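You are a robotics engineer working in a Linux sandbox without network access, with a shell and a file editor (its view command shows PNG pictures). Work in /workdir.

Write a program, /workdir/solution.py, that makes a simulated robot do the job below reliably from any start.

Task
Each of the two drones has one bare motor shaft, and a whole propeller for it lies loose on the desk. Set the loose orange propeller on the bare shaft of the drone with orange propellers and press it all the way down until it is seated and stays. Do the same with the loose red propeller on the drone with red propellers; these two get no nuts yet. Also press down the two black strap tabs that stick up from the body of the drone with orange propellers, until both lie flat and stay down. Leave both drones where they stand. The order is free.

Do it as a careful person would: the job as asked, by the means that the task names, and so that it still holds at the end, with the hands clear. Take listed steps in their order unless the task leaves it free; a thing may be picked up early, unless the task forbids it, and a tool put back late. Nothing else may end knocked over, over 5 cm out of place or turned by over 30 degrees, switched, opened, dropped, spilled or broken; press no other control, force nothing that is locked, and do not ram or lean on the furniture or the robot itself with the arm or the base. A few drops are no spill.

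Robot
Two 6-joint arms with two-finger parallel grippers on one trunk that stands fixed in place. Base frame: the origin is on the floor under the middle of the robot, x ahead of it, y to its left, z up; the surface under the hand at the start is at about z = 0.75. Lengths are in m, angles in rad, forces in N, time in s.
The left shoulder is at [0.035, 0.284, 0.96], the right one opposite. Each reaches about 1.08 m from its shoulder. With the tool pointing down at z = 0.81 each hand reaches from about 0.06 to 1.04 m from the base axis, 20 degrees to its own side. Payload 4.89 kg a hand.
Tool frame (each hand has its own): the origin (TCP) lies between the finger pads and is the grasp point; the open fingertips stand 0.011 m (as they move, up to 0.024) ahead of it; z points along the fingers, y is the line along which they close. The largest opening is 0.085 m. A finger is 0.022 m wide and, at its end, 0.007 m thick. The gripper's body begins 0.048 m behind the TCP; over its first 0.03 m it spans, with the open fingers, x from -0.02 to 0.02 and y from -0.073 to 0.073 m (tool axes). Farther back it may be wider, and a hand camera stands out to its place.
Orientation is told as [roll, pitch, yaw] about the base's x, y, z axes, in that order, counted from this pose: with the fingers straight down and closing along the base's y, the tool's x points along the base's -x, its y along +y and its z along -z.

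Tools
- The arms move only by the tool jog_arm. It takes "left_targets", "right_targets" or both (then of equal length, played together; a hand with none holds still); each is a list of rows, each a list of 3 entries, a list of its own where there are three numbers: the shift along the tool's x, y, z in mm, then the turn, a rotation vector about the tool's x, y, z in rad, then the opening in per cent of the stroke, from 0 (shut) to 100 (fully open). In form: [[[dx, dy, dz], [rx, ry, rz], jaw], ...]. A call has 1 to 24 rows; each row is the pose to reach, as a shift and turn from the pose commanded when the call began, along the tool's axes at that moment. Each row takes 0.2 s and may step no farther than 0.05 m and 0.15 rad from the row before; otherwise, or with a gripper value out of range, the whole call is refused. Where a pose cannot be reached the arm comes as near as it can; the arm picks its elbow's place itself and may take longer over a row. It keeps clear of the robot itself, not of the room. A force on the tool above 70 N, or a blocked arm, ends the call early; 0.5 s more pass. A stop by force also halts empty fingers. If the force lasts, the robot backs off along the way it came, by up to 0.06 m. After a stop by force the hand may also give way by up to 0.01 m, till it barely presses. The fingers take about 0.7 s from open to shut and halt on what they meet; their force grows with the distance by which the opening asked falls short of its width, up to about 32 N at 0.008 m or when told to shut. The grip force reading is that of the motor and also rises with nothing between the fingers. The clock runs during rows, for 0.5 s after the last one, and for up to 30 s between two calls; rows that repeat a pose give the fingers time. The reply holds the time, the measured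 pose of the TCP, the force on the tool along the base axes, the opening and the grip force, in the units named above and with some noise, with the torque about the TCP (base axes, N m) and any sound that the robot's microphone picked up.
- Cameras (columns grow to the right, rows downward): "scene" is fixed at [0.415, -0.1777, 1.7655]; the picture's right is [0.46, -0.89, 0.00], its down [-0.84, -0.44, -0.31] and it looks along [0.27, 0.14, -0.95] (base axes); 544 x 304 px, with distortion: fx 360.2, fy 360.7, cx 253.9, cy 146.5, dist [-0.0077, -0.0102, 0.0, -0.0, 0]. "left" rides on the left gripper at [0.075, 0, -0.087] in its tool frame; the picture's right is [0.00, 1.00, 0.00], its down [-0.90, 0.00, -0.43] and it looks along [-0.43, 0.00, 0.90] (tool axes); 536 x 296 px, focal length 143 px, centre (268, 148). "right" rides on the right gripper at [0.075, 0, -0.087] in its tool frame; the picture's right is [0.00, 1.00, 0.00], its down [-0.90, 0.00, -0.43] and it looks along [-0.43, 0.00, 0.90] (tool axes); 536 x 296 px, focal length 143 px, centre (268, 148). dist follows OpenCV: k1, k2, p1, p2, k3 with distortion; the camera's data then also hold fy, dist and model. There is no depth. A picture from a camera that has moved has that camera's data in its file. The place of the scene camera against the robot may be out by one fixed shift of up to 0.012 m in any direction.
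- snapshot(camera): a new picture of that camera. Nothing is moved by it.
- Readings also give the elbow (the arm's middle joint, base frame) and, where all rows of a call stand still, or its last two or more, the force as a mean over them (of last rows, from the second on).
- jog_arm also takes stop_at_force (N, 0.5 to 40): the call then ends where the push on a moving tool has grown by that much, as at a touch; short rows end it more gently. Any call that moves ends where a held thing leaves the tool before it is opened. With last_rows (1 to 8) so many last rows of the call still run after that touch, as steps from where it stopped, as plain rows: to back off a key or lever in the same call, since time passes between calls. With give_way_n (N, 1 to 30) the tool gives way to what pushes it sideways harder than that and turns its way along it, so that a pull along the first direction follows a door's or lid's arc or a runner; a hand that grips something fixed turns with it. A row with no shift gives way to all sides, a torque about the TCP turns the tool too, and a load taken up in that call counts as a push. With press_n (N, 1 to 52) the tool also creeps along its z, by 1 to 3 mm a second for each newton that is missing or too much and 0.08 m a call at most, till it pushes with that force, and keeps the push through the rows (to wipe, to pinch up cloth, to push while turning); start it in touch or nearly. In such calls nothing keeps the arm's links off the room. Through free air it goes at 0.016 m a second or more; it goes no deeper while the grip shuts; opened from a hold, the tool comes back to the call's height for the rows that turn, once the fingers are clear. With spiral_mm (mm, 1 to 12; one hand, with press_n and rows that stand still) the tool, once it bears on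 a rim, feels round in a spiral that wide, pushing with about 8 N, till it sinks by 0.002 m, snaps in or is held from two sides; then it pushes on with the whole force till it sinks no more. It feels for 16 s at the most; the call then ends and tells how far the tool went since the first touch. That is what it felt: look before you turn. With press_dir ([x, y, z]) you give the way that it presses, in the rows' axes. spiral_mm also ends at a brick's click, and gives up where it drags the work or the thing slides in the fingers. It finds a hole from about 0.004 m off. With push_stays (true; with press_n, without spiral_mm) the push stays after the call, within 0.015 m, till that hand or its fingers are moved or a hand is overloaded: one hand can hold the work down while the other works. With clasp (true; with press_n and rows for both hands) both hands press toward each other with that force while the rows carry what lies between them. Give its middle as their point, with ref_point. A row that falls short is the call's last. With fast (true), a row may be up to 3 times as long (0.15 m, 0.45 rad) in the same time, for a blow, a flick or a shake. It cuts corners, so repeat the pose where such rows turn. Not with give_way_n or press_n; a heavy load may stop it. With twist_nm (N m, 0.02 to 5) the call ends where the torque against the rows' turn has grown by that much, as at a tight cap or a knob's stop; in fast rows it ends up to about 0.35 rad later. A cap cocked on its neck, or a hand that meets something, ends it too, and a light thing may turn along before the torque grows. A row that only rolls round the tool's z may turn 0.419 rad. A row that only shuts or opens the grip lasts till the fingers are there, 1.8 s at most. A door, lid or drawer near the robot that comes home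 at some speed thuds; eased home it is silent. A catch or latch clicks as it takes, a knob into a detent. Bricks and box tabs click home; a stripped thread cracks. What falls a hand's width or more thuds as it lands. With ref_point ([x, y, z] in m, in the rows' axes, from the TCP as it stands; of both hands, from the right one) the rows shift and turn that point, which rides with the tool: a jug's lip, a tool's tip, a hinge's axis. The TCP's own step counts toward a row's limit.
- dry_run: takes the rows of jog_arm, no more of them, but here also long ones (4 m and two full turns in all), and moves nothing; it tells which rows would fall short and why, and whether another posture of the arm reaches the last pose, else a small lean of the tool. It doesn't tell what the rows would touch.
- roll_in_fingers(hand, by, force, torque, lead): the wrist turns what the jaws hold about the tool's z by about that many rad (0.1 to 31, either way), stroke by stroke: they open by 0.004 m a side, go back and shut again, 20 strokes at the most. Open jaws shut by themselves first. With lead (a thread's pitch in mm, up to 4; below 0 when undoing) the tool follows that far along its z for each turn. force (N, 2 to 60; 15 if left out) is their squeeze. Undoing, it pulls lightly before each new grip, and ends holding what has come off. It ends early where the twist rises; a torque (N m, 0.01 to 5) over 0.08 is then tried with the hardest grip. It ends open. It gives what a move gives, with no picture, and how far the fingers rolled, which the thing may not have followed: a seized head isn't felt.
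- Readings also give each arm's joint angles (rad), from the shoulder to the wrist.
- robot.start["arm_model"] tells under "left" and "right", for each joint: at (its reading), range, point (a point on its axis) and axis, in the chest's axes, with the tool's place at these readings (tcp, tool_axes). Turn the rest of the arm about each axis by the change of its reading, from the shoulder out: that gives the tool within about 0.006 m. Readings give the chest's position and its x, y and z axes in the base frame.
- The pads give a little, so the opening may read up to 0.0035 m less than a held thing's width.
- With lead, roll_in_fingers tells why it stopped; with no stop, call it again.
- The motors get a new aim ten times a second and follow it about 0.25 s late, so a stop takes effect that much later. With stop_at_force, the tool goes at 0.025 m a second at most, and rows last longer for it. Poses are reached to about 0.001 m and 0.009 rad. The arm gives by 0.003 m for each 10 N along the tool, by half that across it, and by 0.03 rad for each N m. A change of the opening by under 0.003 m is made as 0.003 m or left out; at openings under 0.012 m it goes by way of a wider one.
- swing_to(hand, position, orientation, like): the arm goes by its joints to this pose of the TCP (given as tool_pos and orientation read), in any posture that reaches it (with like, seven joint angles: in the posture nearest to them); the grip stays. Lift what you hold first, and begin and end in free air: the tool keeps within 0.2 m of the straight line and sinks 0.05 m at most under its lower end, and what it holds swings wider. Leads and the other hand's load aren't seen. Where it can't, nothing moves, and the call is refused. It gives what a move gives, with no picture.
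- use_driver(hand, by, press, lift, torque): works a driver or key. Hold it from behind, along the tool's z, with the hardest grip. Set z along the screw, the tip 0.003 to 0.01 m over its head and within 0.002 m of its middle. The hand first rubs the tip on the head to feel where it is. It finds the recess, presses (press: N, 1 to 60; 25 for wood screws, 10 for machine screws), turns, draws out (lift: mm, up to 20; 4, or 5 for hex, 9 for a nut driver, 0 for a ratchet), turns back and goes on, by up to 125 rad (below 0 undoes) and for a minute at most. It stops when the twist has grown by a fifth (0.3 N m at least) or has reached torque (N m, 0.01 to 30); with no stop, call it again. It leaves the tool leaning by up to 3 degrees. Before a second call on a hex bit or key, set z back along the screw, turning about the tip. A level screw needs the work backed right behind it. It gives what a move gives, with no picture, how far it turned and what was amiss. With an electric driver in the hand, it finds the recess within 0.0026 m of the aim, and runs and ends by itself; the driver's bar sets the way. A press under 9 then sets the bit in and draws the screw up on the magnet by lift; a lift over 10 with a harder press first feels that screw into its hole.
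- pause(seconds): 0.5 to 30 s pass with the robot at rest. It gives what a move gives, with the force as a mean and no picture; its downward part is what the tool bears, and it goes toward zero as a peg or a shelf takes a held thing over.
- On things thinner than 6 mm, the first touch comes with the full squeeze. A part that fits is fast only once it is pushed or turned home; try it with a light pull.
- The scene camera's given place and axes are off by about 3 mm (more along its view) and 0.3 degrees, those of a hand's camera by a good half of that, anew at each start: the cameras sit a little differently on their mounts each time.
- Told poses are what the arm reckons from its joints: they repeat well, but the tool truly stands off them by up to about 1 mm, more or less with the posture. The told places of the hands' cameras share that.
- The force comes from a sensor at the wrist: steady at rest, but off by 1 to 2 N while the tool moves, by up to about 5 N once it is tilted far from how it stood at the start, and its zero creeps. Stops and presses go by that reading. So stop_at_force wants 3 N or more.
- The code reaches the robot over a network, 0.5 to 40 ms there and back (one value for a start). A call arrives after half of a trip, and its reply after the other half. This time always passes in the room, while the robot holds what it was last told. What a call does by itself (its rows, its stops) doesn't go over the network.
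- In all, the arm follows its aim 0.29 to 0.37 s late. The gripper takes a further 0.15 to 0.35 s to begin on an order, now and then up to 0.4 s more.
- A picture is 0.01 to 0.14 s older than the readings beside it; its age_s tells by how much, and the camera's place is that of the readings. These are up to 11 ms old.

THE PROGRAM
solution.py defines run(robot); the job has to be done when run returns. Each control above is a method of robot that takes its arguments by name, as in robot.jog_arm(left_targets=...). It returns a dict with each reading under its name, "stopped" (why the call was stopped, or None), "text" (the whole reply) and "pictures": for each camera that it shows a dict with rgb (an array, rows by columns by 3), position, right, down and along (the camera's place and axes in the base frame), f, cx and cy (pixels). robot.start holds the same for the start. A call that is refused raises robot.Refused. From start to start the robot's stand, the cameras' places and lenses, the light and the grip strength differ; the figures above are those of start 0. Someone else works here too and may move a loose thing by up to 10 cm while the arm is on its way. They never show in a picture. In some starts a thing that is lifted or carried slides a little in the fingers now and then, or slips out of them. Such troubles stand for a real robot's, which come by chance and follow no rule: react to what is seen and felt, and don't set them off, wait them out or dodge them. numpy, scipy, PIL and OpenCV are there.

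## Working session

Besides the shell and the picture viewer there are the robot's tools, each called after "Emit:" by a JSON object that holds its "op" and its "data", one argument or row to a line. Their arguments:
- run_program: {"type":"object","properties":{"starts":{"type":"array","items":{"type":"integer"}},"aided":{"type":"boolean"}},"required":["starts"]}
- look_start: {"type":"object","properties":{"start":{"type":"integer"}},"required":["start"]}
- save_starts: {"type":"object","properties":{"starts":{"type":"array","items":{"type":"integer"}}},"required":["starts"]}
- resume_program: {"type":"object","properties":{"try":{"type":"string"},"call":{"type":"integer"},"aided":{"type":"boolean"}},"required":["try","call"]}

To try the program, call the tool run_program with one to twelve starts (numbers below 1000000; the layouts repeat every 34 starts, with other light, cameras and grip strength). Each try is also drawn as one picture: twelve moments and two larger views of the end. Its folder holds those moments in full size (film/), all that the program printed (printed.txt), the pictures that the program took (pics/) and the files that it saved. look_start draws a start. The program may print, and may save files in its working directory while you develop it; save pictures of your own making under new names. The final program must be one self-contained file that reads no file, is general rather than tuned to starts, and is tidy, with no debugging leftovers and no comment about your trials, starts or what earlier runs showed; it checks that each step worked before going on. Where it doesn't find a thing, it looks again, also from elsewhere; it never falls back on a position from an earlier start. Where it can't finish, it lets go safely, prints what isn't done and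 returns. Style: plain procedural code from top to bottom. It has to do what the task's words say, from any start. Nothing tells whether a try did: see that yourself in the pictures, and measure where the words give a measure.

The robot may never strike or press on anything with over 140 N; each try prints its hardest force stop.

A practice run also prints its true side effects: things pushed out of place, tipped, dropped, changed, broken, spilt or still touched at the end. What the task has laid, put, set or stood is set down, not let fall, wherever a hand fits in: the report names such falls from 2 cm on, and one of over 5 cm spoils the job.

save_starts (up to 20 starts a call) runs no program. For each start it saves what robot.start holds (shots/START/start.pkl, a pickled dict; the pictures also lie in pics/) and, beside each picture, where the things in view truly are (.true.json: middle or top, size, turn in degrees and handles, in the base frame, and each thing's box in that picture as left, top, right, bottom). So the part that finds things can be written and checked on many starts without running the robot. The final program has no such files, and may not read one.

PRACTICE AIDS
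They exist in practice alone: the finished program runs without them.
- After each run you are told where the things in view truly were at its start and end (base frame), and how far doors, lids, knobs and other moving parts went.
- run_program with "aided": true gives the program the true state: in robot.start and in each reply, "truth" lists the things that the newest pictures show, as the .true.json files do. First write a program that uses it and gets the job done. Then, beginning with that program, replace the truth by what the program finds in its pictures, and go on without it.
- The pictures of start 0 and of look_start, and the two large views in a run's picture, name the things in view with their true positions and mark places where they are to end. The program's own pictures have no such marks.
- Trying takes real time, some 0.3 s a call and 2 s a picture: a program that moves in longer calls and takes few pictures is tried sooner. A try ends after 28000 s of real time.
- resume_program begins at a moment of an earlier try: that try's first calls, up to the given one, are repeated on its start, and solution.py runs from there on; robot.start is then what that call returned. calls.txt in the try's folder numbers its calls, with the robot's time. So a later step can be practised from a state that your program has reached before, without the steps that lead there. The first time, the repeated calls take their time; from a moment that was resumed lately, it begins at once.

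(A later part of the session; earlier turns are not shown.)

Emit:
{"op": "run_program", "data": {
  "starts": [27,28,29,30,31,32,33,34,35,36]
}}

```text
start 27: the program ran to its end; ended at 194 s after 121 calls; force stops 0; side effects: none; picture: runs/050_start27/film.png
truly, at the start (base frame, m): amber drone nose port motor middle [0.745, -0.205, 0.776], turned to -0.0 degrees (shut 0.0, open 360.0); red drone nose starboard motor middle [0.765, 0.209, 0.776], turned to 0.0 degrees (shut 0.0, open 360.0); amber drone nose strap tab middle [0.839, -0.075, 0.808], turned to 70.0 degrees (shut 0.0, open 70.0); amber drone tail strap tab middle [0.864, -0.201, 0.817], turned to 70.0 degrees (shut 0.0, open 70.0); amber nose port propeller middle [0.75, -0.396, 0.757], turned -90.0 degrees; drone video goggles middle [0.793, -0.592, 0.801], turned -20.0 degrees; red nose port propeller middle [0.74, 0.019, 0.786], turned -89.0 degrees; red drone nose port motor middle [0.736, 0.031, 0.775], turned to 0.3 degrees (shut 0.0, open 360.0); padded pouch middle [0.92, -0.377, 0.77]; amber tail port propeller middle [0.868, -0.221, 0.788], turned -90.0 degrees; red drone nose strap tab middle [0.827, 0.147, 0.796], turned to -0.0 degrees (shut 0.0, open 70.0); red drone nose battery strap middle [0.822, 0.122, 0.79], slid to -0.0 (shut -0.003, open 0.003); amber drone tail port motor middle [0.877, -0.228, 0.776], turned to -0.0 degrees (shut 0.0, open 360.0); red-propeller drone middle [0.817, 0.109, 0.777], turned -99.0 degrees; amber nose starboard propeller middle [0.777, -0.012, 0.788], turned -90.0 degrees; amber drone nose battery strap middle [0.831, -0.13, 0.797], slid to -0.0 (shut -0.003, open 0.003)
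truly, at the end (base frame, m): amber drone nose port motor middle [0.746, -0.206, 0.774], turned to -2.3 degrees (shut 0.0, open 360.0); red drone nose starboard motor middle [0.766, 0.21, 0.776], turned to 1.3 degrees (shut 0.0, open 360.0); amber drone nose strap tab middle [0.833, -0.106, 0.811], turned to -0.0 degrees (shut 0.0, open 70.0); amber drone tail strap tab middle [0.869, -0.167, 0.812], turned to -0.0 degrees (shut 0.0, open 70.0); drone video goggles middle [0.793, -0.592, 0.801], turned -20.0 degrees; amber nose port propeller middle [0.742, -0.221, 0.786], turned -100.0 degrees; red nose starboard propeller middle [0.765, 0.198, 0.786], turned -56.0 degrees; padded pouch middle [0.92, -0.377, 0.77]; propeller nut middle [0.878, -0.226, 0.798], turned -89.0 degrees; amber tail port propeller middle [0.869, -0.219, 0.79], turned -89.0 degrees; tied strap bundle middle [0.881, 0.247, 0.77], turned -88.0 degrees
truly, parts that move: amber drone nose port motor turns from 0 (shut) to 360 (open) degrees: -0 at the start, -2.3 to -0 on the way, -2.3 at the end; red drone nose starboard motor turns from 0 (shut) to 360 (open) degrees: 0 at the start, 0 to 1.4 on the way, 1.3 at the end; amber drone nose strap tab turns from 0 (shut) to 70 (open) degrees: 70 at the start, -0 to 70 on the way, -0 at the end; amber drone tail strap tab turns from 0 (shut) to 70 (open) degrees: 70 at the start, -0 to 70 on the way, -0 at the end; red drone nose port motor turns from 0 (shut) to 360 (open) degrees: 0.3 at the start, 0.3 to 0.3 on the way, 0.3 at the end; red drone nose strap tab turns from 0 (shut) to 70 (open) degrees: -0 at the start, -0 to -0 on the way, -0 at the end; red drone nose battery strap slides from -3 (shut) to 3 (open) mm: -0 at the start, -0 to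 -0 on the way, -0 at the end; amber drone tail port motor turns from 0 (shut) to 360 (open) degrees: -0 at the start, -0 to -0 on the way, -0 at the end
Both propellers are seated and both tabs lie flat.

start 28: the program ran to its end; ended at 240 s after 157 calls; force stops 0; side effects: none; picture: runs/050_start28/film.png
truly, at the start (base frame, m): amber drone nose port motor middle [0.695, -0.205, 0.776], turned to -0.0 degrees (shut 0.0, open 360.0); red drone nose starboard motor middle [0.715, 0.209, 0.776], turned to 0.0 degrees (shut 0.0, open 360.0); amber drone nose strap tab middle [0.789, -0.075, 0.808], turned to 70.0 degrees (shut 0.0, open 70.0); amber drone tail strap tab middle [0.814, -0.201, 0.817], turned to 70.0 degrees (shut 0.0, open 70.0); red drone nose strap tab middle [0.777, 0.147, 0.796], turned to -0.0 degrees (shut 0.0, open 70.0); red drone nose battery strap middle [0.772, 0.122, 0.79], slid to -0.0 (shut -0.003, open 0.003); red nose port propeller middle [0.69, 0.019, 0.786], turned -89.0 degrees; red-propeller drone middle [0.767, 0.109, 0.777], turned -99.0 degrees; amber nose port propeller middle [0.7, -0.396, 0.757], turned -90.0 degrees; red drone nose port motor middle [0.686, 0.031, 0.775], turned to 0.3 degrees (shut 0.0, open 360.0); red nose starboard propeller middle [0.713, 0.371, 0.754], turned -90.0 degrees; red drone tail battery strap middle [0.811, 0.09, 0.792], slid to -0.0 (shut -0.003, open 0.003); red tail starboard propeller middle [0.844, 0.199, 0.786], turned -90.0 degrees; red drone tail strap tab middle [0.807, 0.065, 0.797], turned to -0.0 degrees (shut 0.0, open 70.0); tied strap bundle middle [0.831, 0.247, 0.77], turned -88.0 degrees; red drone tail starboard motor middle [0.847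, 0.187, 0.776], turned to -0.3 degrees (shut 0.0, open 360.0)
truly, at the end (base frame, m): amber drone nose port motor middle [0.696, -0.206, 0.774], turned to -2.1 degrees (shut 0.0, open 360.0); red drone nose starboard motor middle [0.717, 0.209, 0.776], turned to 2.5 degrees (shut 0.0, open 360.0); amber drone nose strap tab middle [0.783, -0.106, 0.811], turned to -0.0 degrees (shut 0.0, open 70.0); amber drone tail strap tab middle [0.819, -0.167, 0.812], turned to -0.0 degrees (shut 0.0, open 70.0); drone video goggles middle [0.743, -0.592, 0.801], turned -20.0 degrees; amber nose port propeller middle [0.692, -0.221, 0.786], turned -102.0 degrees; red nose starboard propeller middle [0.717, 0.198, 0.786], turned -52.0 degrees; padded pouch middle [0.87, -0.377, 0.77]; propeller nut middle [0.828, -0.226, 0.798], turned -89.0 degrees; amber tail port propeller middle [0.819, -0.219, 0.79], turned -89.0 degrees; yellow battery black lead middle [0.893, 0.498, 0.758]; tied strap bundle middle [0.831, 0.247, 0.77], turned -88.0 degrees; amber drone tail port motor middle [0.829, -0.226, 0.778], turned to -0.0 degrees (shut 0.0, open 360.0); yellow battery red lead middle [0.901, 0.499, 0.762]; yellow battery plug middle [0.899, 0.424, 0.754], turned -180.0 degrees; red drone nose strap tab middle [0.777, 0.147, 0.796], turned to -0.0 degrees (shut 0.0, open 70.0)
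truly, parts that move: amber drone nose port motor turns from 0 (shut) to 360 (open) degrees: -0 at the start, -2.1 to -0 on the way, -2.1 at the end; red drone nose starboard motor turns from 0 (shut) to 360 (open) degrees: 0 at the start, 0 to 2.5 on the way, 2.5 at the end; amber drone nose strap tab turns from 0 (shut) to 70 (open) degrees: 70 at the start, -0 to 70 on the way, -0 at the end; amber drone tail strap tab turns from 0 (shut) to 70 (open) degrees: 70 at the start, -0 to 70 on the way, -0 at the end; red drone nose strap tab turns from 0 (shut) to 70 (open) degrees: -0 at the start, -0 to -0 on the way, -0 at the end; red drone nose battery strap slides from -3 (shut) to 3 (open) mm: -0 at the start, -0 to -0 on the way, -0 at the end; red drone nose port motor turns from 0 (shut) to 360 (open) degrees: 0.3 at the start, 0.3 to 0.3 on the way, 0.3 at the end; red drone tail battery strap slides from -3 (shut) to 3 (open) mm: -0 at the start, -0 to -0 on the way, -0 at the end
Both propellers are seated and both tabs lie flat.

start 29: the program ran to its end; ended at 148 s after 94 calls; force stops 0; side effects: none; picture: runs/050_start29/film.png
truly, at the start (base frame, m): amber drone nose port motor middle [0.745, -0.205, 0.776], turned to -0.0 degrees (shut 0.0, open 360.0); red drone nose starboard motor middle [0.765, 0.209, 0.776], turned to 0.0 degrees (shut 0.0, open 360.0); amber drone nose strap tab middle [0.839, -0.075, 0.808], turned to 70.0 degrees (shut 0.0, open 70.0); amber drone tail strap tab middle [0.864, -0.201, 0.817], turned to 70.0 degrees (shut 0.0, open 70.0); red nose port propeller middle [0.74, 0.019, 0.786], turned -89.0 degrees; red drone nose strap tab middle [0.827, 0.147, 0.796], turned to -0.0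 degrees (shut 0.0, open 70.0); red drone nose port motor middle [0.736, 0.031, 0.775], turned to 0.3 degrees (shut 0.0, open 360.0); red drone nose battery strap middle [0.822, 0.122, 0.79], slid to -0.0 (shut -0.003, open 0.003); amber nose port propeller middle [0.75, -0.396, 0.757], turned -90.0 degrees; red-propeller drone middle [0.817, 0.109, 0.777], turned -99.0 degrees; red drone tail battery strap middle [0.861, 0.09, 0.792], slid to -0.0 (shut -0.003, open 0.003); red drone tail strap tab middle [0.857, 0.065, 0.797], turned to -0.0 degrees (shut 0.0, open 70.0); amber nose starboard propeller middle [0.777, -0.012, 0.788], turned -90.0 degrees; amber drone nose starboard motor middle [0.773, -0.024, 0.776], turned to -0.1 degrees (shut 0.0, open 360.0); amber drone nose battery strap middle [0.831, -0.13, 0.797], slid to -0.0 (shut -0.003, open 0.003); amber tail port propeller middle [0.868, -0.221, 0.788], turned -90.0 degrees
truly, at the end (base frame, m): amber drone nose port motor middle [0.746, -0.206, 0.774], turned to -1.5 degrees (shut 0.0, open 360.0); red drone nose starboard motor middle [0.766, 0.21, 0.776], turned to 2.3 degrees (shut 0.0, open 360.0); amber drone nose strap tab middle [0.832, -0.106, 0.811], turned to -0.0 degrees (shut 0.0, open 70.0); amber drone tail strap tab middle [0.869, -0.167, 0.812], turned to -0.0 degrees (shut 0.0, open 70.0); drone video goggles middle [0.793, -0.592, 0.801], turned -20.0 degrees; amber nose port propeller middle [0.742, -0.221, 0.786], turned -101.0 degrees; red nose starboard propeller middle [0.765, 0.198, 0.786], turned -56.0 degrees; padded pouch middle [0.92, -0.377, 0.77]; propeller nut middle [0.878, -0.226, 0.798], turned -89.0 degrees; amber tail port propeller middle [0.869, -0.219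, 0.79], turned -89.0 degrees; tied strap bundle middle [0.881, 0.247, 0.77], turned -88.0 degrees
truly, parts that move: amber drone nose port motor turns from 0 (shut) to 360 (open) degrees: -0 at the start, -1.5 to -0 on the way, -1.5 at the end; red drone nose starboard motor turns from 0 (shut) to 360 (open) degrees: 0 at the start, 0 to 2.3 on the way, 2.3 at the end; amber drone nose strap tab turns from 0 (shut) to 70 (open) degrees: 70 at the start, -0 to 70 on the way, -0 at the end; amber drone tail strap tab turns from 0 (shut) to 70 (open) degrees: 70 at the start, -0 to 70 on the way, -0 at the end; red drone nose strap tab turns from 0 (shut) to 70 (open) degrees: -0 at the start, -0 to -0 on the way, -0 at the end; red drone nose port motor turns from 0 (shut) to 360 (open) degrees: 0.3 at the start, 0.3 to 0.3 on the way, 0.3 at the end; red drone nose battery strap slides from -3 (shut) to 3 (open) mm: -0 at the start, -0 to -0 on the way, -0 at the end; red drone tail battery strap slides from -3 (shut) to 3 (open) mm: -0 at the start, -0 to -0 on the way, -0 at the end
Both propellers are seated and both tabs lie flat.

start 30: the program ran to its end; ended at 169 s after 110 calls; force stops 0; side effects: none; picture: runs/050_start30/film.png
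truly, at the start (base frame, m): amber drone nose port motor middle [0.695, -0.205, 0.776], turned to -0.0 degrees (shut 0.0, open 360.0); red drone nose starboard motor middle [0.715, 0.209, 0.776], turned to 0.0 degrees (shut 0.0, open 360.0); amber drone nose strap tab middle [0.789, -0.075, 0.808], turned to 70.0 degrees (shut 0.0, open 70.0); amber drone tail strap tab middle [0.814, -0.201, 0.817], turned to 70.0 degrees (shut 0.0, open 70.0); red drone nose strap tab middle [0.777, 0.147, 0.796], turned to -0.0 degrees (shut 0.0, open 70.0); red drone nose battery strap middle [0.772, 0.122, 0.79], slid to -0.0 (shut -0.003, open 0.003); red-propeller drone middle [0.767, 0.109, 0.777], turned -99.0 degrees; red drone tail battery strap middle [0.811, 0.09, 0.792], slid to -0.0 (shut -0.003, open 0.003); red tail starboard propeller middle [0.844, 0.199, 0.786], turned -90.0 degrees; red nose port propeller middle [0.69, 0.019, 0.786], turned -89.0 degrees; red drone tail strap tab middle [0.807, 0.065, 0.797], turned to -0.0 degrees (shut 0.0, open 70.0); red drone tail starboard motor middle [0.847, 0.187, 0.776], turned to -0.3 degrees (shut 0.0, open 360.0); red drone nose port motor middle [0.686, 0.031, 0.775], turned to 0.3 degrees (shut 0.0, open 360.0); tied strap bundle middle [0.831, 0.247, 0.77], turned -88.0 degrees; red drone power socket middle [0.865, 0.099, 0.807], turned to 8.0 degrees (shut -15.0, open 45.0); red drone power wires middle [0.854, 0.093, 0.788], turned to -0.0 degrees (shut -10.0, open 10.0)
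truly, at the end (base frame, m): amber drone nose port motor middle [0.696, -0.206, 0.774], turned to -2.1 degrees (shut 0.0, open 360.0); red drone nose starboard motor middle [0.716, 0.21, 0.776], turned to -10.4 degrees (shut 0.0, open 360.0); amber drone nose strap tab middle [0.782, -0.106, 0.811], turned to -0.0 degrees (shut 0.0, open 70.0); amber drone tail strap tab middle [0.819, -0.167, 0.812], turned to -0.0 degrees (shut 0.0, open 70.0); drone video goggles middle [0.743, -0.592, 0.801], turned -20.0 degrees; amber nose port propeller middle [0.692, -0.221, 0.786], turned -101.0 degrees; red nose starboard propeller middle [0.715, 0.198, 0.786], turned -57.0 degrees; padded pouch middle [0.87, -0.377, 0.77]; propeller nut middle [0.828, -0.226, 0.798], turned -89.0 degrees; amber tail port propeller middle [0.819, -0.219, 0.79], turned -89.0 degrees; yellow battery black lead middle [0.893, 0.498, 0.758]; tied strap bundle middle [0.831, 0.247, 0.77], turned -88.0 degrees; amber drone tail port motor middle [0.829, -0.226, 0.778], turned to -0.0 degrees (shut 0.0, open 360.0); yellow battery red lead middle [0.901, 0.499, 0.762]; yellow battery plug middle [0.899, 0.424, 0.754], turned -180.0 degrees; red drone nose strap tab middle [0.777, 0.147, 0.796], turned to -0.0 degrees (shut 0.0, open 70.0)
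truly, parts that move: amber drone nose port motor turns from 0 (shut) to 360 (open) degrees: -0 at the start, -2.1 to 0.1 on the way, -2.1 at the end; red drone nose starboard motor turns from 0 (shut) to 360 (open) degrees: 0 at the start, -10.6 to 2.8 on the way, -10.4 at the end; amber drone nose strap tab turns from 0 (shut) to 70 (open) degrees: 70 at the start, -0 to 70 on the way, -0 at the end; amber drone tail strap tab turns from 0 (shut) to 70 (open) degrees: 70 at the start, -0 to 70 on the way, -0 at the end; red drone nose strap tab turns from 0 (shut) to 70 (open) degrees: -0 at the start, -0 to -0 on the way, -0 at the end; red drone nose battery strap slides from -3 (shut) to 3 (open) mm: -0 at the start, -0 to -0 on the way, -0 at the end; red drone tail battery strap slides from -3 (shut) to 3 (open) mm: -0 at the start, -0 to -0 on the way, -0 at the end; red drone tail strap tab turns from 0 (shut) to 70 (open) degrees: -0 at the start, -0 to -0 on the way, -0 at the end
Both propellers are seated and both tabs lie flat.

start 31: the program ran to its end; ended at 313 s after 182 calls; force stops 0; side effects: none; picture: runs/050_start31/film.png
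truly, at the start (base frame, m): amber drone nose port motor middle [0.745, -0.205, 0.776], turned to -0.0 degrees (shut 0.0, open 360.0); red drone nose starboard motor middle [0.765, 0.209, 0.776], turned to 0.0 degrees (shut 0.0, open 360.0); amber drone nose strap tab middle [0.839, -0.075, 0.808], turned to 70.0 degrees (shut 0.0, open 70.0); amber drone tail strap tab middle [0.864, -0.201, 0.817], turned to 70.0 degrees (shut 0.0, open 70.0); red drone nose strap tab middle [0.827, 0.147, 0.796], turned to -0.0 degrees (shut 0.0, open 70.0); red drone nose battery strap middle [0.822, 0.122, 0.79], slid to -0.0 (shut -0.003, open 0.003); red-propeller drone middle [0.817, 0.109, 0.777], turned -99.0 degrees; red nose starboard propeller middle [0.763, 0.371, 0.754], turned -90.0 degrees; red tail starboard propeller middle [0.894, 0.199, 0.786], turned -90.0 degrees; red nose port propeller middle [0.74, 0.019, 0.786], turned -89.0 degrees; tied strap bundle middle [0.881, 0.246, 0.77], turned -88.0 degrees; amber nose port propeller middle [0.75, -0.396, 0.757], turned -90.0 degrees; red drone tail battery strap middle [0.861, 0.09, 0.792], slid to -0.0 (shut -0.003, open 0.003); red drone tail starboard motor middle [0.897, 0.187, 0.776], turned to -0.3 degrees (shut 0.0, open 360.0); red drone nose port motor middle [0.736, 0.031, 0.775], turned to 0.3 degrees (shut 0.0, open 360.0); red drone tail strap tab middle [0.857, 0.065, 0.797], turned to -0.0 degrees (shut 0.0, open 70.0)
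truly, at the end (base frame, m): amber drone nose port motor middle [0.746, -0.207, 0.774], turned to -2.6 degrees (shut 0.0, open 360.0); red drone nose starboard motor middle [0.766, 0.209, 0.776], turned to 1.7 degrees (shut 0.0, open 360.0); amber drone nose strap tab middle [0.833, -0.106, 0.811], turned to -0.0 degrees (shut 0.0, open 70.0); amber drone tail strap tab middle [0.869, -0.167, 0.812], turned to -0.0 degrees (shut 0.0, open 70.0); drone video goggles middle [0.793, -0.592, 0.801], turned -20.0 degrees; amber nose port propeller middle [0.742, -0.222, 0.786], turned -102.0 degrees; red nose starboard propeller middle [0.766, 0.198, 0.786], turned -53.0 degrees; padded pouch middle [0.92, -0.378, 0.77]; propeller nut middle [0.879, -0.226, 0.798], turned -89.0 degrees; amber tail port propeller middle [0.869, -0.219, 0.79], turned -89.0 degrees; tied strap bundle middle [0.881, 0.247, 0.77], turned -88.0 degrees
truly, parts that move: amber drone nose port motor turns from 0 (shut) to 360 (open) degrees: -0 at the start, -2.6 to -0 on the way, -2.6 at the end; red drone nose starboard motor turns from 0 (shut) to 360 (open) degrees: 0 at the start, -2.8 to 1.7 on the way, 1.7 at the end; amber drone nose strap tab turns from 0 (shut) to 70 (open) degrees: 70 at the start, -0 to 70 on the way, -0 at the end; amber drone tail strap tab turns from 0 (shut) to 70 (open) degrees: 70 at the start, -0 to 70 on the way, -0 at the end; red drone nose strap tab turns from 0 (shut) to 70 (open) degrees: -0 at the start, -0 to -0 on the way, -0 at the end; red drone nose battery strap slides from -3 (shut) to 3 (open) mm: -0 at the start, -0 to -0 on the way, -0 at the end; red drone tail battery strap slides from -3 (shut) to 3 (open) mm: -0 at the start, -0 to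 -0 on the way, -0 at the end; red drone tail starboard motor turns from 0 (shut) to 360 (open) degrees: -0.3 at the start, -0.3 to 0.7 on the way, 0.7 at the end
Both propellers are seated and both tabs lie flat.

start 32: the program ran to its end; ended at 188 s after 135 calls; force stops 0; side effects: none; picture: runs/050_start32/film.png
truly, at the start (base frame, m): amber drone nose port motor middle [0.695, -0.205, 0.776], turned to -0.0 degrees (shut 0.0, open 360.0); red drone nose starboard motor middle [0.715, 0.209, 0.776], turned to 0.0 degrees (shut 0.0, open 360.0); amber drone nose strap tab middle [0.789, -0.075, 0.808], turned to 70.0 degrees (shut 0.0, open 70.0); amber drone tail strap tab middle [0.814, -0.201, 0.817], turned to 70.0 degrees (shut 0.0, open 70.0); amber nose port propeller middle [0.7, -0.396, 0.757], turned -90.0 degrees; amber drone nose battery strap middle [0.781, -0.13, 0.797], slid to -0.0 (shut -0.003, open 0.003); amber tail port propeller middle [0.818, -0.221, 0.788], turned -90.0 degrees; amber drone tail port motor middle [0.827, -0.228, 0.776], turned to -0.0 degrees (shut 0.0, open 360.0); amber-propeller drone middle [0.775, -0.126, 0.777], turned -99.0 degrees; amber drone tail battery strap middle [0.823, -0.146, 0.797], slid to -0.0 (shut -0.003, open 0.003); red nose port propeller middle [0.69, 0.019, 0.786], turned -89.0 degrees; red drone nose strap tab middle [0.777, 0.147, 0.796], turned to -0.0 degrees (shut 0.0, open 70.0); red drone nose port motor middle [0.686, 0.031, 0.775], turned to 0.3 degrees (shut 0.0, open 360.0); red drone nose battery strap middle [0.772, 0.122, 0.79], slid to -0.0 (shut -0.003, open 0.003); padded pouch middle [0.87, -0.377, 0.77]; amber drone power socket middle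 [0.871, -0.149, 0.805], turned to 32.0 degrees (shut -15.0, open 45.0)
truly, at the end (base frame, m): amber drone nose port motor middle [0.696, -0.206, 0.774], turned to 1.3 degrees (shut 0.0, open 360.0); red drone nose starboard motor middle [0.717, 0.21, 0.776], turned to 3.0 degrees (shut 0.0, open 360.0); amber drone nose strap tab middle [0.782, -0.106, 0.811], turned to -0.0 degrees (shut 0.0, open 70.0); amber drone tail strap tab middle [0.819, -0.166, 0.812], turned to -0.0 degrees (shut 0.0, open 70.0); drone video goggles middle [0.743, -0.592, 0.801], turned -20.0 degrees; amber nose port propeller middle [0.692, -0.222, 0.786], turned -101.0 degrees; red nose starboard propeller middle [0.717, 0.198, 0.786], turned -54.0 degrees; padded pouch middle [0.87, -0.377, 0.77]; propeller nut middle [0.829, -0.226, 0.798], turned -88.0 degrees; amber tail port propeller middle [0.819, -0.219, 0.79], turned -88.0 degrees; yellow battery black lead middle [0.893, 0.498, 0.758]; tied strap bundle middle [0.831, 0.247, 0.77], turned -88.0 degrees; amber drone tail port motor middle [0.829, -0.226, 0.778], turned to -0.0 degrees (shut 0.0, open 360.0); yellow battery red lead middle [0.901, 0.499, 0.762]; yellow battery plug middle [0.899, 0.424, 0.754], turned -180.0 degrees; red drone nose strap tab middle [0.777, 0.147, 0.796], turned to -0.0 degrees (shut 0.0, open 70.0)
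truly, parts that move: amber drone nose port motor turns from 0 (shut) to 360 (open) degrees: -0 at the start, -0 to 3.4 on the way, 1.3 at the end; red drone nose starboard motor turns from 0 (shut) to 360 (open) degrees: 0 at the start, 0 to 3 on the way, 3 at the end; amber drone nose strap tab turns from 0 (shut) to 70 (open) degrees: 70 at the start, -0 to 70 on the way, -0 at the end; amber drone tail strap tab turns from 0 (shut) to 70 (open) degrees: 70 at the start, -0 to 70 on the way, -0 at the end; amber drone nose battery strap slides from -3 (shut) to 3 (open) mm: -0 at the start, -0 to 0.2 on the way, 0.2 at the end; amber drone tail port motor turns from 0 (shut) to 360 (open) degrees: -0 at the start, -0 to -0 on the way, -0 at the end; amber drone tail battery strap slides from -3 (shut) to 3 (open) mm: -0 at the start, -0 to 0.3 on the way, 0.3 at the end; red drone nose strap tab turns from 0 (shut) to 70 (open) degrees: -0 at the start, -0 to -0 on the way, -0 at the end
Both propellers are seated and both tabs lie flat.

start 33: the program ran to its end; ended at 193 s after 122 calls; force stops 0; side effects: none; picture: runs/050_start33/film.png
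truly, at the start (base frame, m): amber drone nose port motor middle [0.695, -0.205, 0.776], turned to -0.0 degrees (shut 0.0, open 360.0); red drone nose starboard motor middle [0.715, 0.209, 0.776], turned to 0.0 degrees (shut 0.0, open 360.0); amber drone nose strap tab middle [0.789, -0.075, 0.808], turned to 70.0 degrees (shut 0.0, open 70.0); amber drone tail strap tab middle [0.814, -0.201, 0.817], turned to 70.0 degrees (shut 0.0, open 70.0); red nose port propeller middle [0.69, 0.019, 0.786], turned -89.0 degrees; red drone nose port motor middle [0.686, 0.031, 0.775], turned to 0.3 degrees (shut 0.0, open 360.0); amber nose port propeller middle [0.7, -0.396, 0.757], turned -90.0 degrees; red drone nose strap tab middle [0.777, 0.147, 0.796], turned to -0.0 degrees (shut 0.0, open 70.0); red drone nose battery strap middle [0.772, 0.122, 0.79], slid to -0.0 (shut -0.003, open 0.003); red-propeller drone middle [0.767, 0.109, 0.777], turned -99.0 degrees; amber nose starboard propeller middle [0.727, -0.012, 0.788], turned -90.0 degrees; amber drone nose battery strap middle [0.781, -0.13, 0.797], slid to -0.0 (shut -0.003, open 0.003); amber tail port propeller middle [0.818, -0.221, 0.788], turned -90.0 degrees; amber drone nose starboard motor middle [0.723, -0.024, 0.776], turned to -0.1 degrees (shut 0.0, open 360.0); red drone tail strap tab middle [0.807, 0.065, 0.797], turned to -0.0 degrees (shut 0.0, open 70.0); amber drone tail port motor middle [0.827, -0.228, 0.776], turned to -0.0 degrees (shut 0.0, open 360.0)
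truly, at the end (base frame, m): amber drone nose port motor middle [0.698, -0.208, 0.776], turned to -5.3 degrees (shut 0.0, open 360.0); red drone nose starboard motor middle [0.717, 0.209, 0.776], turned to -0.6 degrees (shut 0.0, open 360.0); amber drone nose strap tab middle [0.784, -0.106, 0.81], turned to -0.0 degrees (shut 0.0, open 70.0); amber drone tail strap tab middle [0.821, -0.166, 0.81], turned to -0.0 degrees (shut 0.0, open 70.0); drone video goggles middle [0.743, -0.592, 0.801], turned -20.0 degrees; amber nose port propeller middle [0.695, -0.223, 0.788], turned -100.0 degrees; red nose starboard propeller middle [0.717, 0.198, 0.786], turned -52.0 degrees; padded pouch middle [0.87, -0.377, 0.77]; propeller nut middle [0.831, -0.225, 0.795], turned -88.0 degrees; amber tail port propeller middle [0.822, -0.218, 0.788], turned -88.0 degrees; yellow battery black lead middle [0.893, 0.498, 0.758]; tied strap bundle middle [0.831, 0.247, 0.77], turned -88.0 degrees; yellow battery red lead middle [0.901, 0.499, 0.762]; yellow battery plug middle [0.899, 0.424, 0.754], turned -180.0 degrees; amber drone tail port motor middle [0.831, -0.225, 0.776], turned to 0.0 degrees (shut 0.0, open 360.0); red drone nose strap tab middle [0.777, 0.146, 0.796], turned to -0.0 degrees (shut 0.0, open 70.0)
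truly, parts that move: amber drone nose port motor turns from 0 (shut) to 360 (open) degrees: -0 at the start, -5.3 to -0 on the way, -5.3 at the end; red drone nose starboard motor turns from 0 (shut) to 360 (open) degrees: 0 at the start, -5.6 to 0 on the way, -0.6 at the end; amber drone nose strap tab turns from 0 (shut) to 70 (open) degrees: 70 at the start, -0 to 70 on the way, -0 at the end; amber drone tail strap tab turns from 0 (shut) to 70 (open) degrees: 70 at the start, -0 to 70 on the way, -0 at the end; red drone nose port motor turns from 0 (shut) to 360 (open) degrees: 0.3 at the start, 0.3 to 0.3 on the way, 0.3 at the end; red drone nose strap tab turns from 0 (shut) to 70 (open) degrees: -0 at the start, -0 to -0 on the way, -0 at the end; red drone nose battery strap slides from -3 (shut) to 3 (open) mm: -0 at the start, -0 to -0 on the way, -0 at the end; amber drone nose battery strap slides from -3 (shut) to 3 (open) mm: -0 at the start, -0 to 0.5 on the way, 0.5 at the end
Both propellers are seated and both tabs lie flat.

start 34: the program ran to its end; ended at 174 s after 127 calls; force stops 0; side effects: none; picture: runs/050_start34/film.png
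truly, at the start (base frame, m): amber drone nose port motor middle [0.745, -0.255, 0.776], turned to -0.0 degrees (shut 0.0, open 360.0); red drone nose starboard motor middle [0.765, 0.159, 0.776], turned to 0.0 degrees (shut 0.0, open 360.0); amber drone nose strap tab middle [0.839, -0.125, 0.808], turned to 70.0 degrees (shut 0.0, open 70.0); amber drone tail strap tab middle [0.864, -0.251, 0.817], turned to 70.0 degrees (shut 0.0, open 70.0); red nose port propeller middle [0.74, -0.031, 0.786], turned -89.0 degrees; amber nose port propeller middle [0.75, -0.446, 0.757], turned -90.0 degrees; red drone nose port motor middle [0.736, -0.019, 0.775], turned to 0.3 degrees (shut 0.0, open 360.0); red drone nose strap tab middle [0.827, 0.097, 0.796], turned to -0.0 degrees (shut 0.0, open 70.0); red drone nose battery strap middle [0.822, 0.072, 0.79], slid to -0.0 (shut -0.003, open 0.003); red-propeller drone middle [0.817, 0.059, 0.777], turned -99.0 degrees; amber nose starboard propeller middle [0.777, -0.062, 0.788], turned -90.0 degrees; amber tail port propeller middle [0.868, -0.271, 0.788], turned -90.0 degrees; amber drone nose starboard motor middle [0.773, -0.074, 0.776], turned to -0.1 degrees (shut 0.0, open 360.0); amber drone nose battery strap middle [0.831, -0.18, 0.797], slid to -0.0 (shut -0.003, open 0.003); amber drone tail port motor middle [0.877, -0.278, 0.776], turned to -0.0 degrees (shut 0.0, open 360.0); red drone tail strap tab middle [0.857, 0.015, 0.797], turned to -0.0 degrees (shut 0.0, open 70.0)
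truly, at the end (base frame, m): amber drone nose port motor middle [0.746, -0.257, 0.774], turned to -2.6 degrees (shut 0.0, open 360.0); red drone nose starboard motor middle [0.767, 0.16, 0.776], turned to 2.9 degrees (shut 0.0, open 360.0); amber drone nose strap tab middle [0.832, -0.156, 0.811], turned to -0.0 degrees (shut 0.0, open 70.0); amber drone tail strap tab middle [0.869, -0.216, 0.812], turned to -0.0 degrees (shut 0.0, open 70.0); amber nose port propeller middle [0.743, -0.272, 0.786], turned -100.0 degrees; drone video goggles middle [0.793, -0.642, 0.801], turned -20.0 degrees; amber tail port propeller middle [0.869, -0.269, 0.79], turned -88.0 degrees; red nose starboard propeller middle [0.766, 0.148, 0.786], turned -54.0 degrees; amber drone tail port motor middle [0.879, -0.276, 0.778], turned to -0.0 degrees (shut 0.0, open 360.0); padded pouch middle [0.92, -0.427, 0.77]; amber drone nose battery strap middle [0.83, -0.179, 0.798], slid to 0.0005 (shut -0.003, open 0.003); amber-propeller drone middle [0.824, -0.175, 0.777], turned -97.0 degrees
truly, parts that move: amber drone nose port motor turns from 0 (shut) to 360 (open) degrees: -0 at the start, -2.6 to -0 on the way, -2.6 at the end; red drone nose starboard motor turns from 0 (shut) to 360 (open) degrees: 0 at the start, 0 to 2.9 on the way, 2.9 at the end; amber drone nose strap tab turns from 0 (shut) to 70 (open) degrees: 70 at the start, -0 to 70 on the way, -0 at the end; amber drone tail strap tab turns from 0 (shut) to 70 (open) degrees: 70 at the start, -0 to 70 on the way, -0 at the end; red drone nose port motor turns from 0 (shut) to 360 (open) degrees: 0.3 at the start, 0.3 to 0.3 on the way, 0.3 at the end; red drone nose strap tab turns from 0 (shut) to 70 (open) degrees: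 -0 at the start, -0 to -0 on the way, -0 at the end; red drone nose battery strap slides from -3 (shut) to 3 (open) mm: -0 at the start, -0 to -0 on the way, -0 at the end; amber drone nose starboard motor turns from 0 (shut) to 360 (open) degrees: -0.1 at the start, -2.1 to -0.1 on the way, -2.1 at the end
Both propellers are seated and both tabs lie flat.

start 35: the program ran to its end; ended at 240 s after 176 calls; force stops 0; side effects: none; picture: runs/050_start35/film.png
truly, at the start (base frame, m): amber drone nose port motor middle [0.695, -0.155, 0.776], turned to -0.0 degrees (shut 0.0, open 360.0); red drone nose starboard motor middle [0.715, 0.259, 0.776], turned to 0.0 degrees (shut 0.0, open 360.0); amber drone nose strap tab middle [0.789, -0.025, 0.808], turned to 70.0 degrees (shut 0.0, open 70.0); amber drone tail strap tab middle [0.814, -0.151, 0.817], turned to 70.0 degrees (shut 0.0, open 70.0); red drone nose strap tab middle [0.777, 0.197, 0.796], turned to -0.0 degrees (shut 0.0, open 70.0); red drone nose battery strap middle [0.772, 0.172, 0.79], slid to -0.0 (shut -0.003, open 0.003); red-propeller drone middle [0.767, 0.159, 0.777], turned -99.0 degrees; red drone tail battery strap middle [0.812, 0.14, 0.792], slid to -0.0 (shut -0.003, open 0.003); red tail starboard propeller middle [0.845, 0.249, 0.786], turned -90.0 degrees; red drone tail strap tab middle [0.807, 0.115, 0.797], turned to -0.0 degrees (shut 0.0, open 70.0); red nose port propeller middle [0.69, 0.069, 0.786], turned -89.0 degrees; red drone tail starboard motor middle [0.847, 0.237, 0.776], turned to -0.3 degrees (shut 0.0, open 360.0); red drone power socket middle [0.865, 0.149, 0.807], turned to 8.0 degrees (shut -15.0, open 45.0); tied strap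 bundle middle [0.831, 0.297, 0.77], turned -88.0 degrees; red drone nose port motor middle [0.686, 0.081, 0.775], turned to 0.3 degrees (shut 0.0, open 360.0); red drone power wires middle [0.854, 0.143, 0.788], turned to -0.0 degrees (shut -10.0, open 10.0)
truly, at the end (base frame, m): amber drone nose port motor middle [0.696, -0.156, 0.776], turned to 0.9 degrees (shut 0.0, open 360.0); red drone nose starboard motor middle [0.719, 0.26, 0.776], turned to 1.9 degrees (shut 0.0, open 360.0); amber drone nose strap tab middle [0.785, -0.056, 0.81], turned to -0.0 degrees (shut 0.0, open 70.0); amber drone tail strap tab middle [0.821, -0.117, 0.81], turned to -0.0 degrees (shut 0.0, open 70.0); drone video goggles middle [0.743, -0.542, 0.801], turned -20.0 degrees; red nose starboard propeller middle [0.718, 0.249, 0.786], turned -56.0 degrees; tied strap bundle middle [0.831, 0.297, 0.77], turned -88.0 degrees; red drone nose strap tab middle [0.777, 0.197, 0.796], turned to -0.0 degrees (shut 0.0, open 70.0); amber nose port propeller middle [0.693, -0.171, 0.788], turned -103.0 degrees; padded pouch middle [0.87, -0.327, 0.77]; red drone nose battery strap middle [0.772, 0.172, 0.79], slid to -0.0 (shut -0.003, open 0.003); propeller nut middle [0.85, 0.233, 0.793], turned -91.0 degrees; yellow battery plug middle [0.899, 0.474, 0.754], turned -180.0 degrees; red tail starboard propeller middle [0.847, 0.246, 0.786], turned -91.0 degrees; yellow battery black lead middle [0.893, 0.548, 0.758]; red drone tail starboard motor middle [0.85, 0.233, 0.776], turned to 1.5 degrees (shut 0.0, open 360.0)
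truly, parts that move: amber drone nose port motor turns from 0 (shut) to 360 (open) degrees: -0 at the start, -0.5 to 0.9 on the way, 0.9 at the end; red drone nose starboard motor turns from 0 (shut) to 360 (open) degrees: 0 at the start, -3.2 to 5.3 on the way, 1.9 at the end; amber drone nose strap tab turns from 0 (shut) to 70 (open) degrees: 70 at the start, -0 to 70 on the way, -0 at the end; amber drone tail strap tab turns from 0 (shut) to 70 (open) degrees: 70 at the start, -0 to 70 on the way, -0 at the end; red drone nose strap tab turns from 0 (shut) to 70 (open) degrees: -0 at the start, -0 to -0 on the way, -0 at the end; red drone nose battery strap slides from -3 (shut) to 3 (open) mm: -0 at the start, -0 to -0 on the way, -0 at the end; red drone tail battery strap slides from -3 (shut) to 3 (open) mm: -0 at the start, -0.1 to -0 on the way, -0.1 at the end; red drone tail strap tab turns from 0 (shut) to 70 (open) degrees: -0 at the start, -0 to -0 on the way, -0 at the end
Both propellers are seated and both tabs lie flat.

start 36: the program ran to its end; ended at 189 s after 136 calls; force stops 0; side effects: none; picture: runs/050_start36/film.png
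truly, at the start (base frame, m): amber drone nose port motor middle [0.745, -0.205, 0.776], turned to -0.0 degrees (shut 0.0, open 360.0); red drone nose starboard motor middle [0.765, 0.209, 0.776], turned to 0.0 degrees (shut 0.0, open 360.0); amber drone nose strap tab middle [0.839, -0.075, 0.808], turned to 70.0 degrees (shut 0.0, open 70.0); amber drone tail strap tab middle [0.864, -0.201, 0.817], turned to 70.0 degrees (shut 0.0, open 70.0); amber nose port propeller middle [0.75, -0.396, 0.757], turned -90.0 degrees; red nose port propeller middle [0.74, 0.019, 0.786], turned -89.0 degrees; red drone nose port motor middle [0.736, 0.031, 0.775], turned to 0.3 degrees (shut 0.0, open 360.0); red drone nose strap tab middle [0.827, 0.147, 0.796], turned to -0.0 degrees (shut 0.0, open 70.0); red drone nose battery strap middle [0.822, 0.122, 0.79], slid to -0.0 (shut -0.003, open 0.003); amber nose starboard propeller middle [0.777, -0.012, 0.788], turned -90.0 degrees; red-propeller drone middle [0.817, 0.109, 0.777], turned -99.0 degrees; amber drone nose battery strap middle [0.831, -0.13, 0.797], slid to -0.0 (shut -0.003, open 0.003); amber-propeller drone middle [0.825, -0.126, 0.777], turned -99.0 degrees; amber tail port propeller middle [0.868, -0.221, 0.788], turned -90.0 degrees; red drone tail strap tab middle [0.857, 0.065, 0.797], turned to -0.0 degrees (shut 0.0, open 70.0); red drone tail battery strap middle [0.861, 0.09, 0.792], slid to -0.0 (shut -0.003, open 0.003)
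truly, at the end (base frame, m): amber drone nose port motor middle [0.745, -0.206, 0.774], turned to -0.6 degrees (shut 0.0, open 360.0); red drone nose starboard motor middle [0.766, 0.21, 0.776], turned to -3.7 degrees (shut 0.0, open 360.0); amber drone nose strap tab middle [0.832, -0.106, 0.811], turned to -0.0 degrees (shut 0.0, open 70.0); amber drone tail strap tab middle [0.869, -0.167, 0.812], turned to -0.0 degrees (shut 0.0, open 70.0); drone video goggles middle [0.793, -0.592, 0.801], turned -20.0 degrees; amber nose port propeller middle [0.741, -0.221, 0.786], turned -102.0 degrees; red nose starboard propeller middle [0.765, 0.198, 0.786], turned -57.0 degrees; padded pouch middle [0.92, -0.377, 0.77]; propeller nut middle [0.878, -0.226, 0.798], turned -89.0 degrees; amber tail port propeller middle [0.868, -0.219, 0.79], turned -89.0 degrees; tied strap bundle middle [0.881, 0.247, 0.77], turned -88.0 degrees
truly, parts that move: amber drone nose port motor turns from 0 (shut) to 360 (open) degrees: -0 at the start, -0.6 to 1.6 on the way, -0.6 at the end; red drone nose starboard motor turns from 0 (shut) to 360 (open) degrees: 0 at the start, -4.4 to 0 on the way, -3.7 at the end; amber drone nose strap tab turns from 0 (shut) to 70 (open) degrees: 70 at the start, -0 to 70 on the way, -0 at the end; amber drone tail strap tab turns from 0 (shut) to 70 (open) degrees: 70 at the start, -0 to 70 on the way, -0 at the end; red drone nose port motor turns from 0 (shut) to 360 (open) degrees: 0.3 at the start, 0.3 to 0.3 on the way, 0.3 at the end; red drone nose strap tab turns from 0 (shut) to 70 (open) degrees: -0 at the start, -0 to -0 on the way, -0 at the end; red drone nose battery strap slides from -3 (shut) to 3 (open) mm: -0 at the start,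 -0 to -0 on the way, -0 at the end; amber drone nose battery strap slides from -3 (shut) to 3 (open) mm: -0 at the start, -0 to 0.2 on the way, 0.1 at the end
Both propellers are seated and both tabs lie flat.
```

```bash
cd /workdir && for d in runs/050_start*; do echo "== $d probes $(grep -c '  probe' $d/log.txt): $(grep -E '  probe|press |no hold|  propeller|STOP|by hub|blade |fingertips' $d/log.txt | awk '{ if ($1=="probe") printf "%s ", ($5=="True"?"HIT":"m" $4); else if ($1=="propeller") printf "[%s] ", $2; else if ($1=="press") printf "P%s%s ", $2, substr($5,1,1); else printf "<%s %s %s %s %s> ", $1,$2,$8,$9,$10 }')"; done
```

```text
== runs/050_start27 probes 2: [orange] [orange] HIT P20T [red] HIT P20T 
== runs/050_start28 probes 3: [orange] HIT P20T [red] [red] [red] [red] [red] [red] [red] [red] m2.0 HIT P20T 
== runs/050_start29 probes 2: [orange] HIT P20T [red] HIT P20T 
== runs/050_start30 probes 4: [orange] HIT P20T [red] m1.8 m1.7 HIT P20T 
== runs/050_start31 probes 3: [orange] HIT P20T [red] <STOP stopped the held thing> [red] <blade [0.788 [ 3. 2.7> [red] <blade [0.788 [-1. 1.5 5.7]> [red] <by hub [ 0. 0.8> [red] m1.4 HIT P20T 
== runs/050_start32 probes 7: [orange] HIT P20T [red] m1.7 m1.7 m1.7 m1.7 m1.5 HIT P20T 
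== runs/050_start33 probes 3: [orange] <STOP stopped the held thing> [orange] HIT P20T [red] m3.6 HIT P20T 
== runs/050_start34 probes 5: [orange] HIT P20T [red] m2.4 m2.8 m2.6 HIT P20T 
== runs/050_start35 probes 10: [orange] HIT P20T [red] m1.7 m1.4 m1.7 m1.7 m1.5 m1.5 m1.6 m2.3 [red] HIT P20T 
== runs/050_start36 probes 8: [orange] HIT P20T [red] m1.8 m1.9 m2.0 m2.0 m2.0 m2.0 HIT P20T 
```

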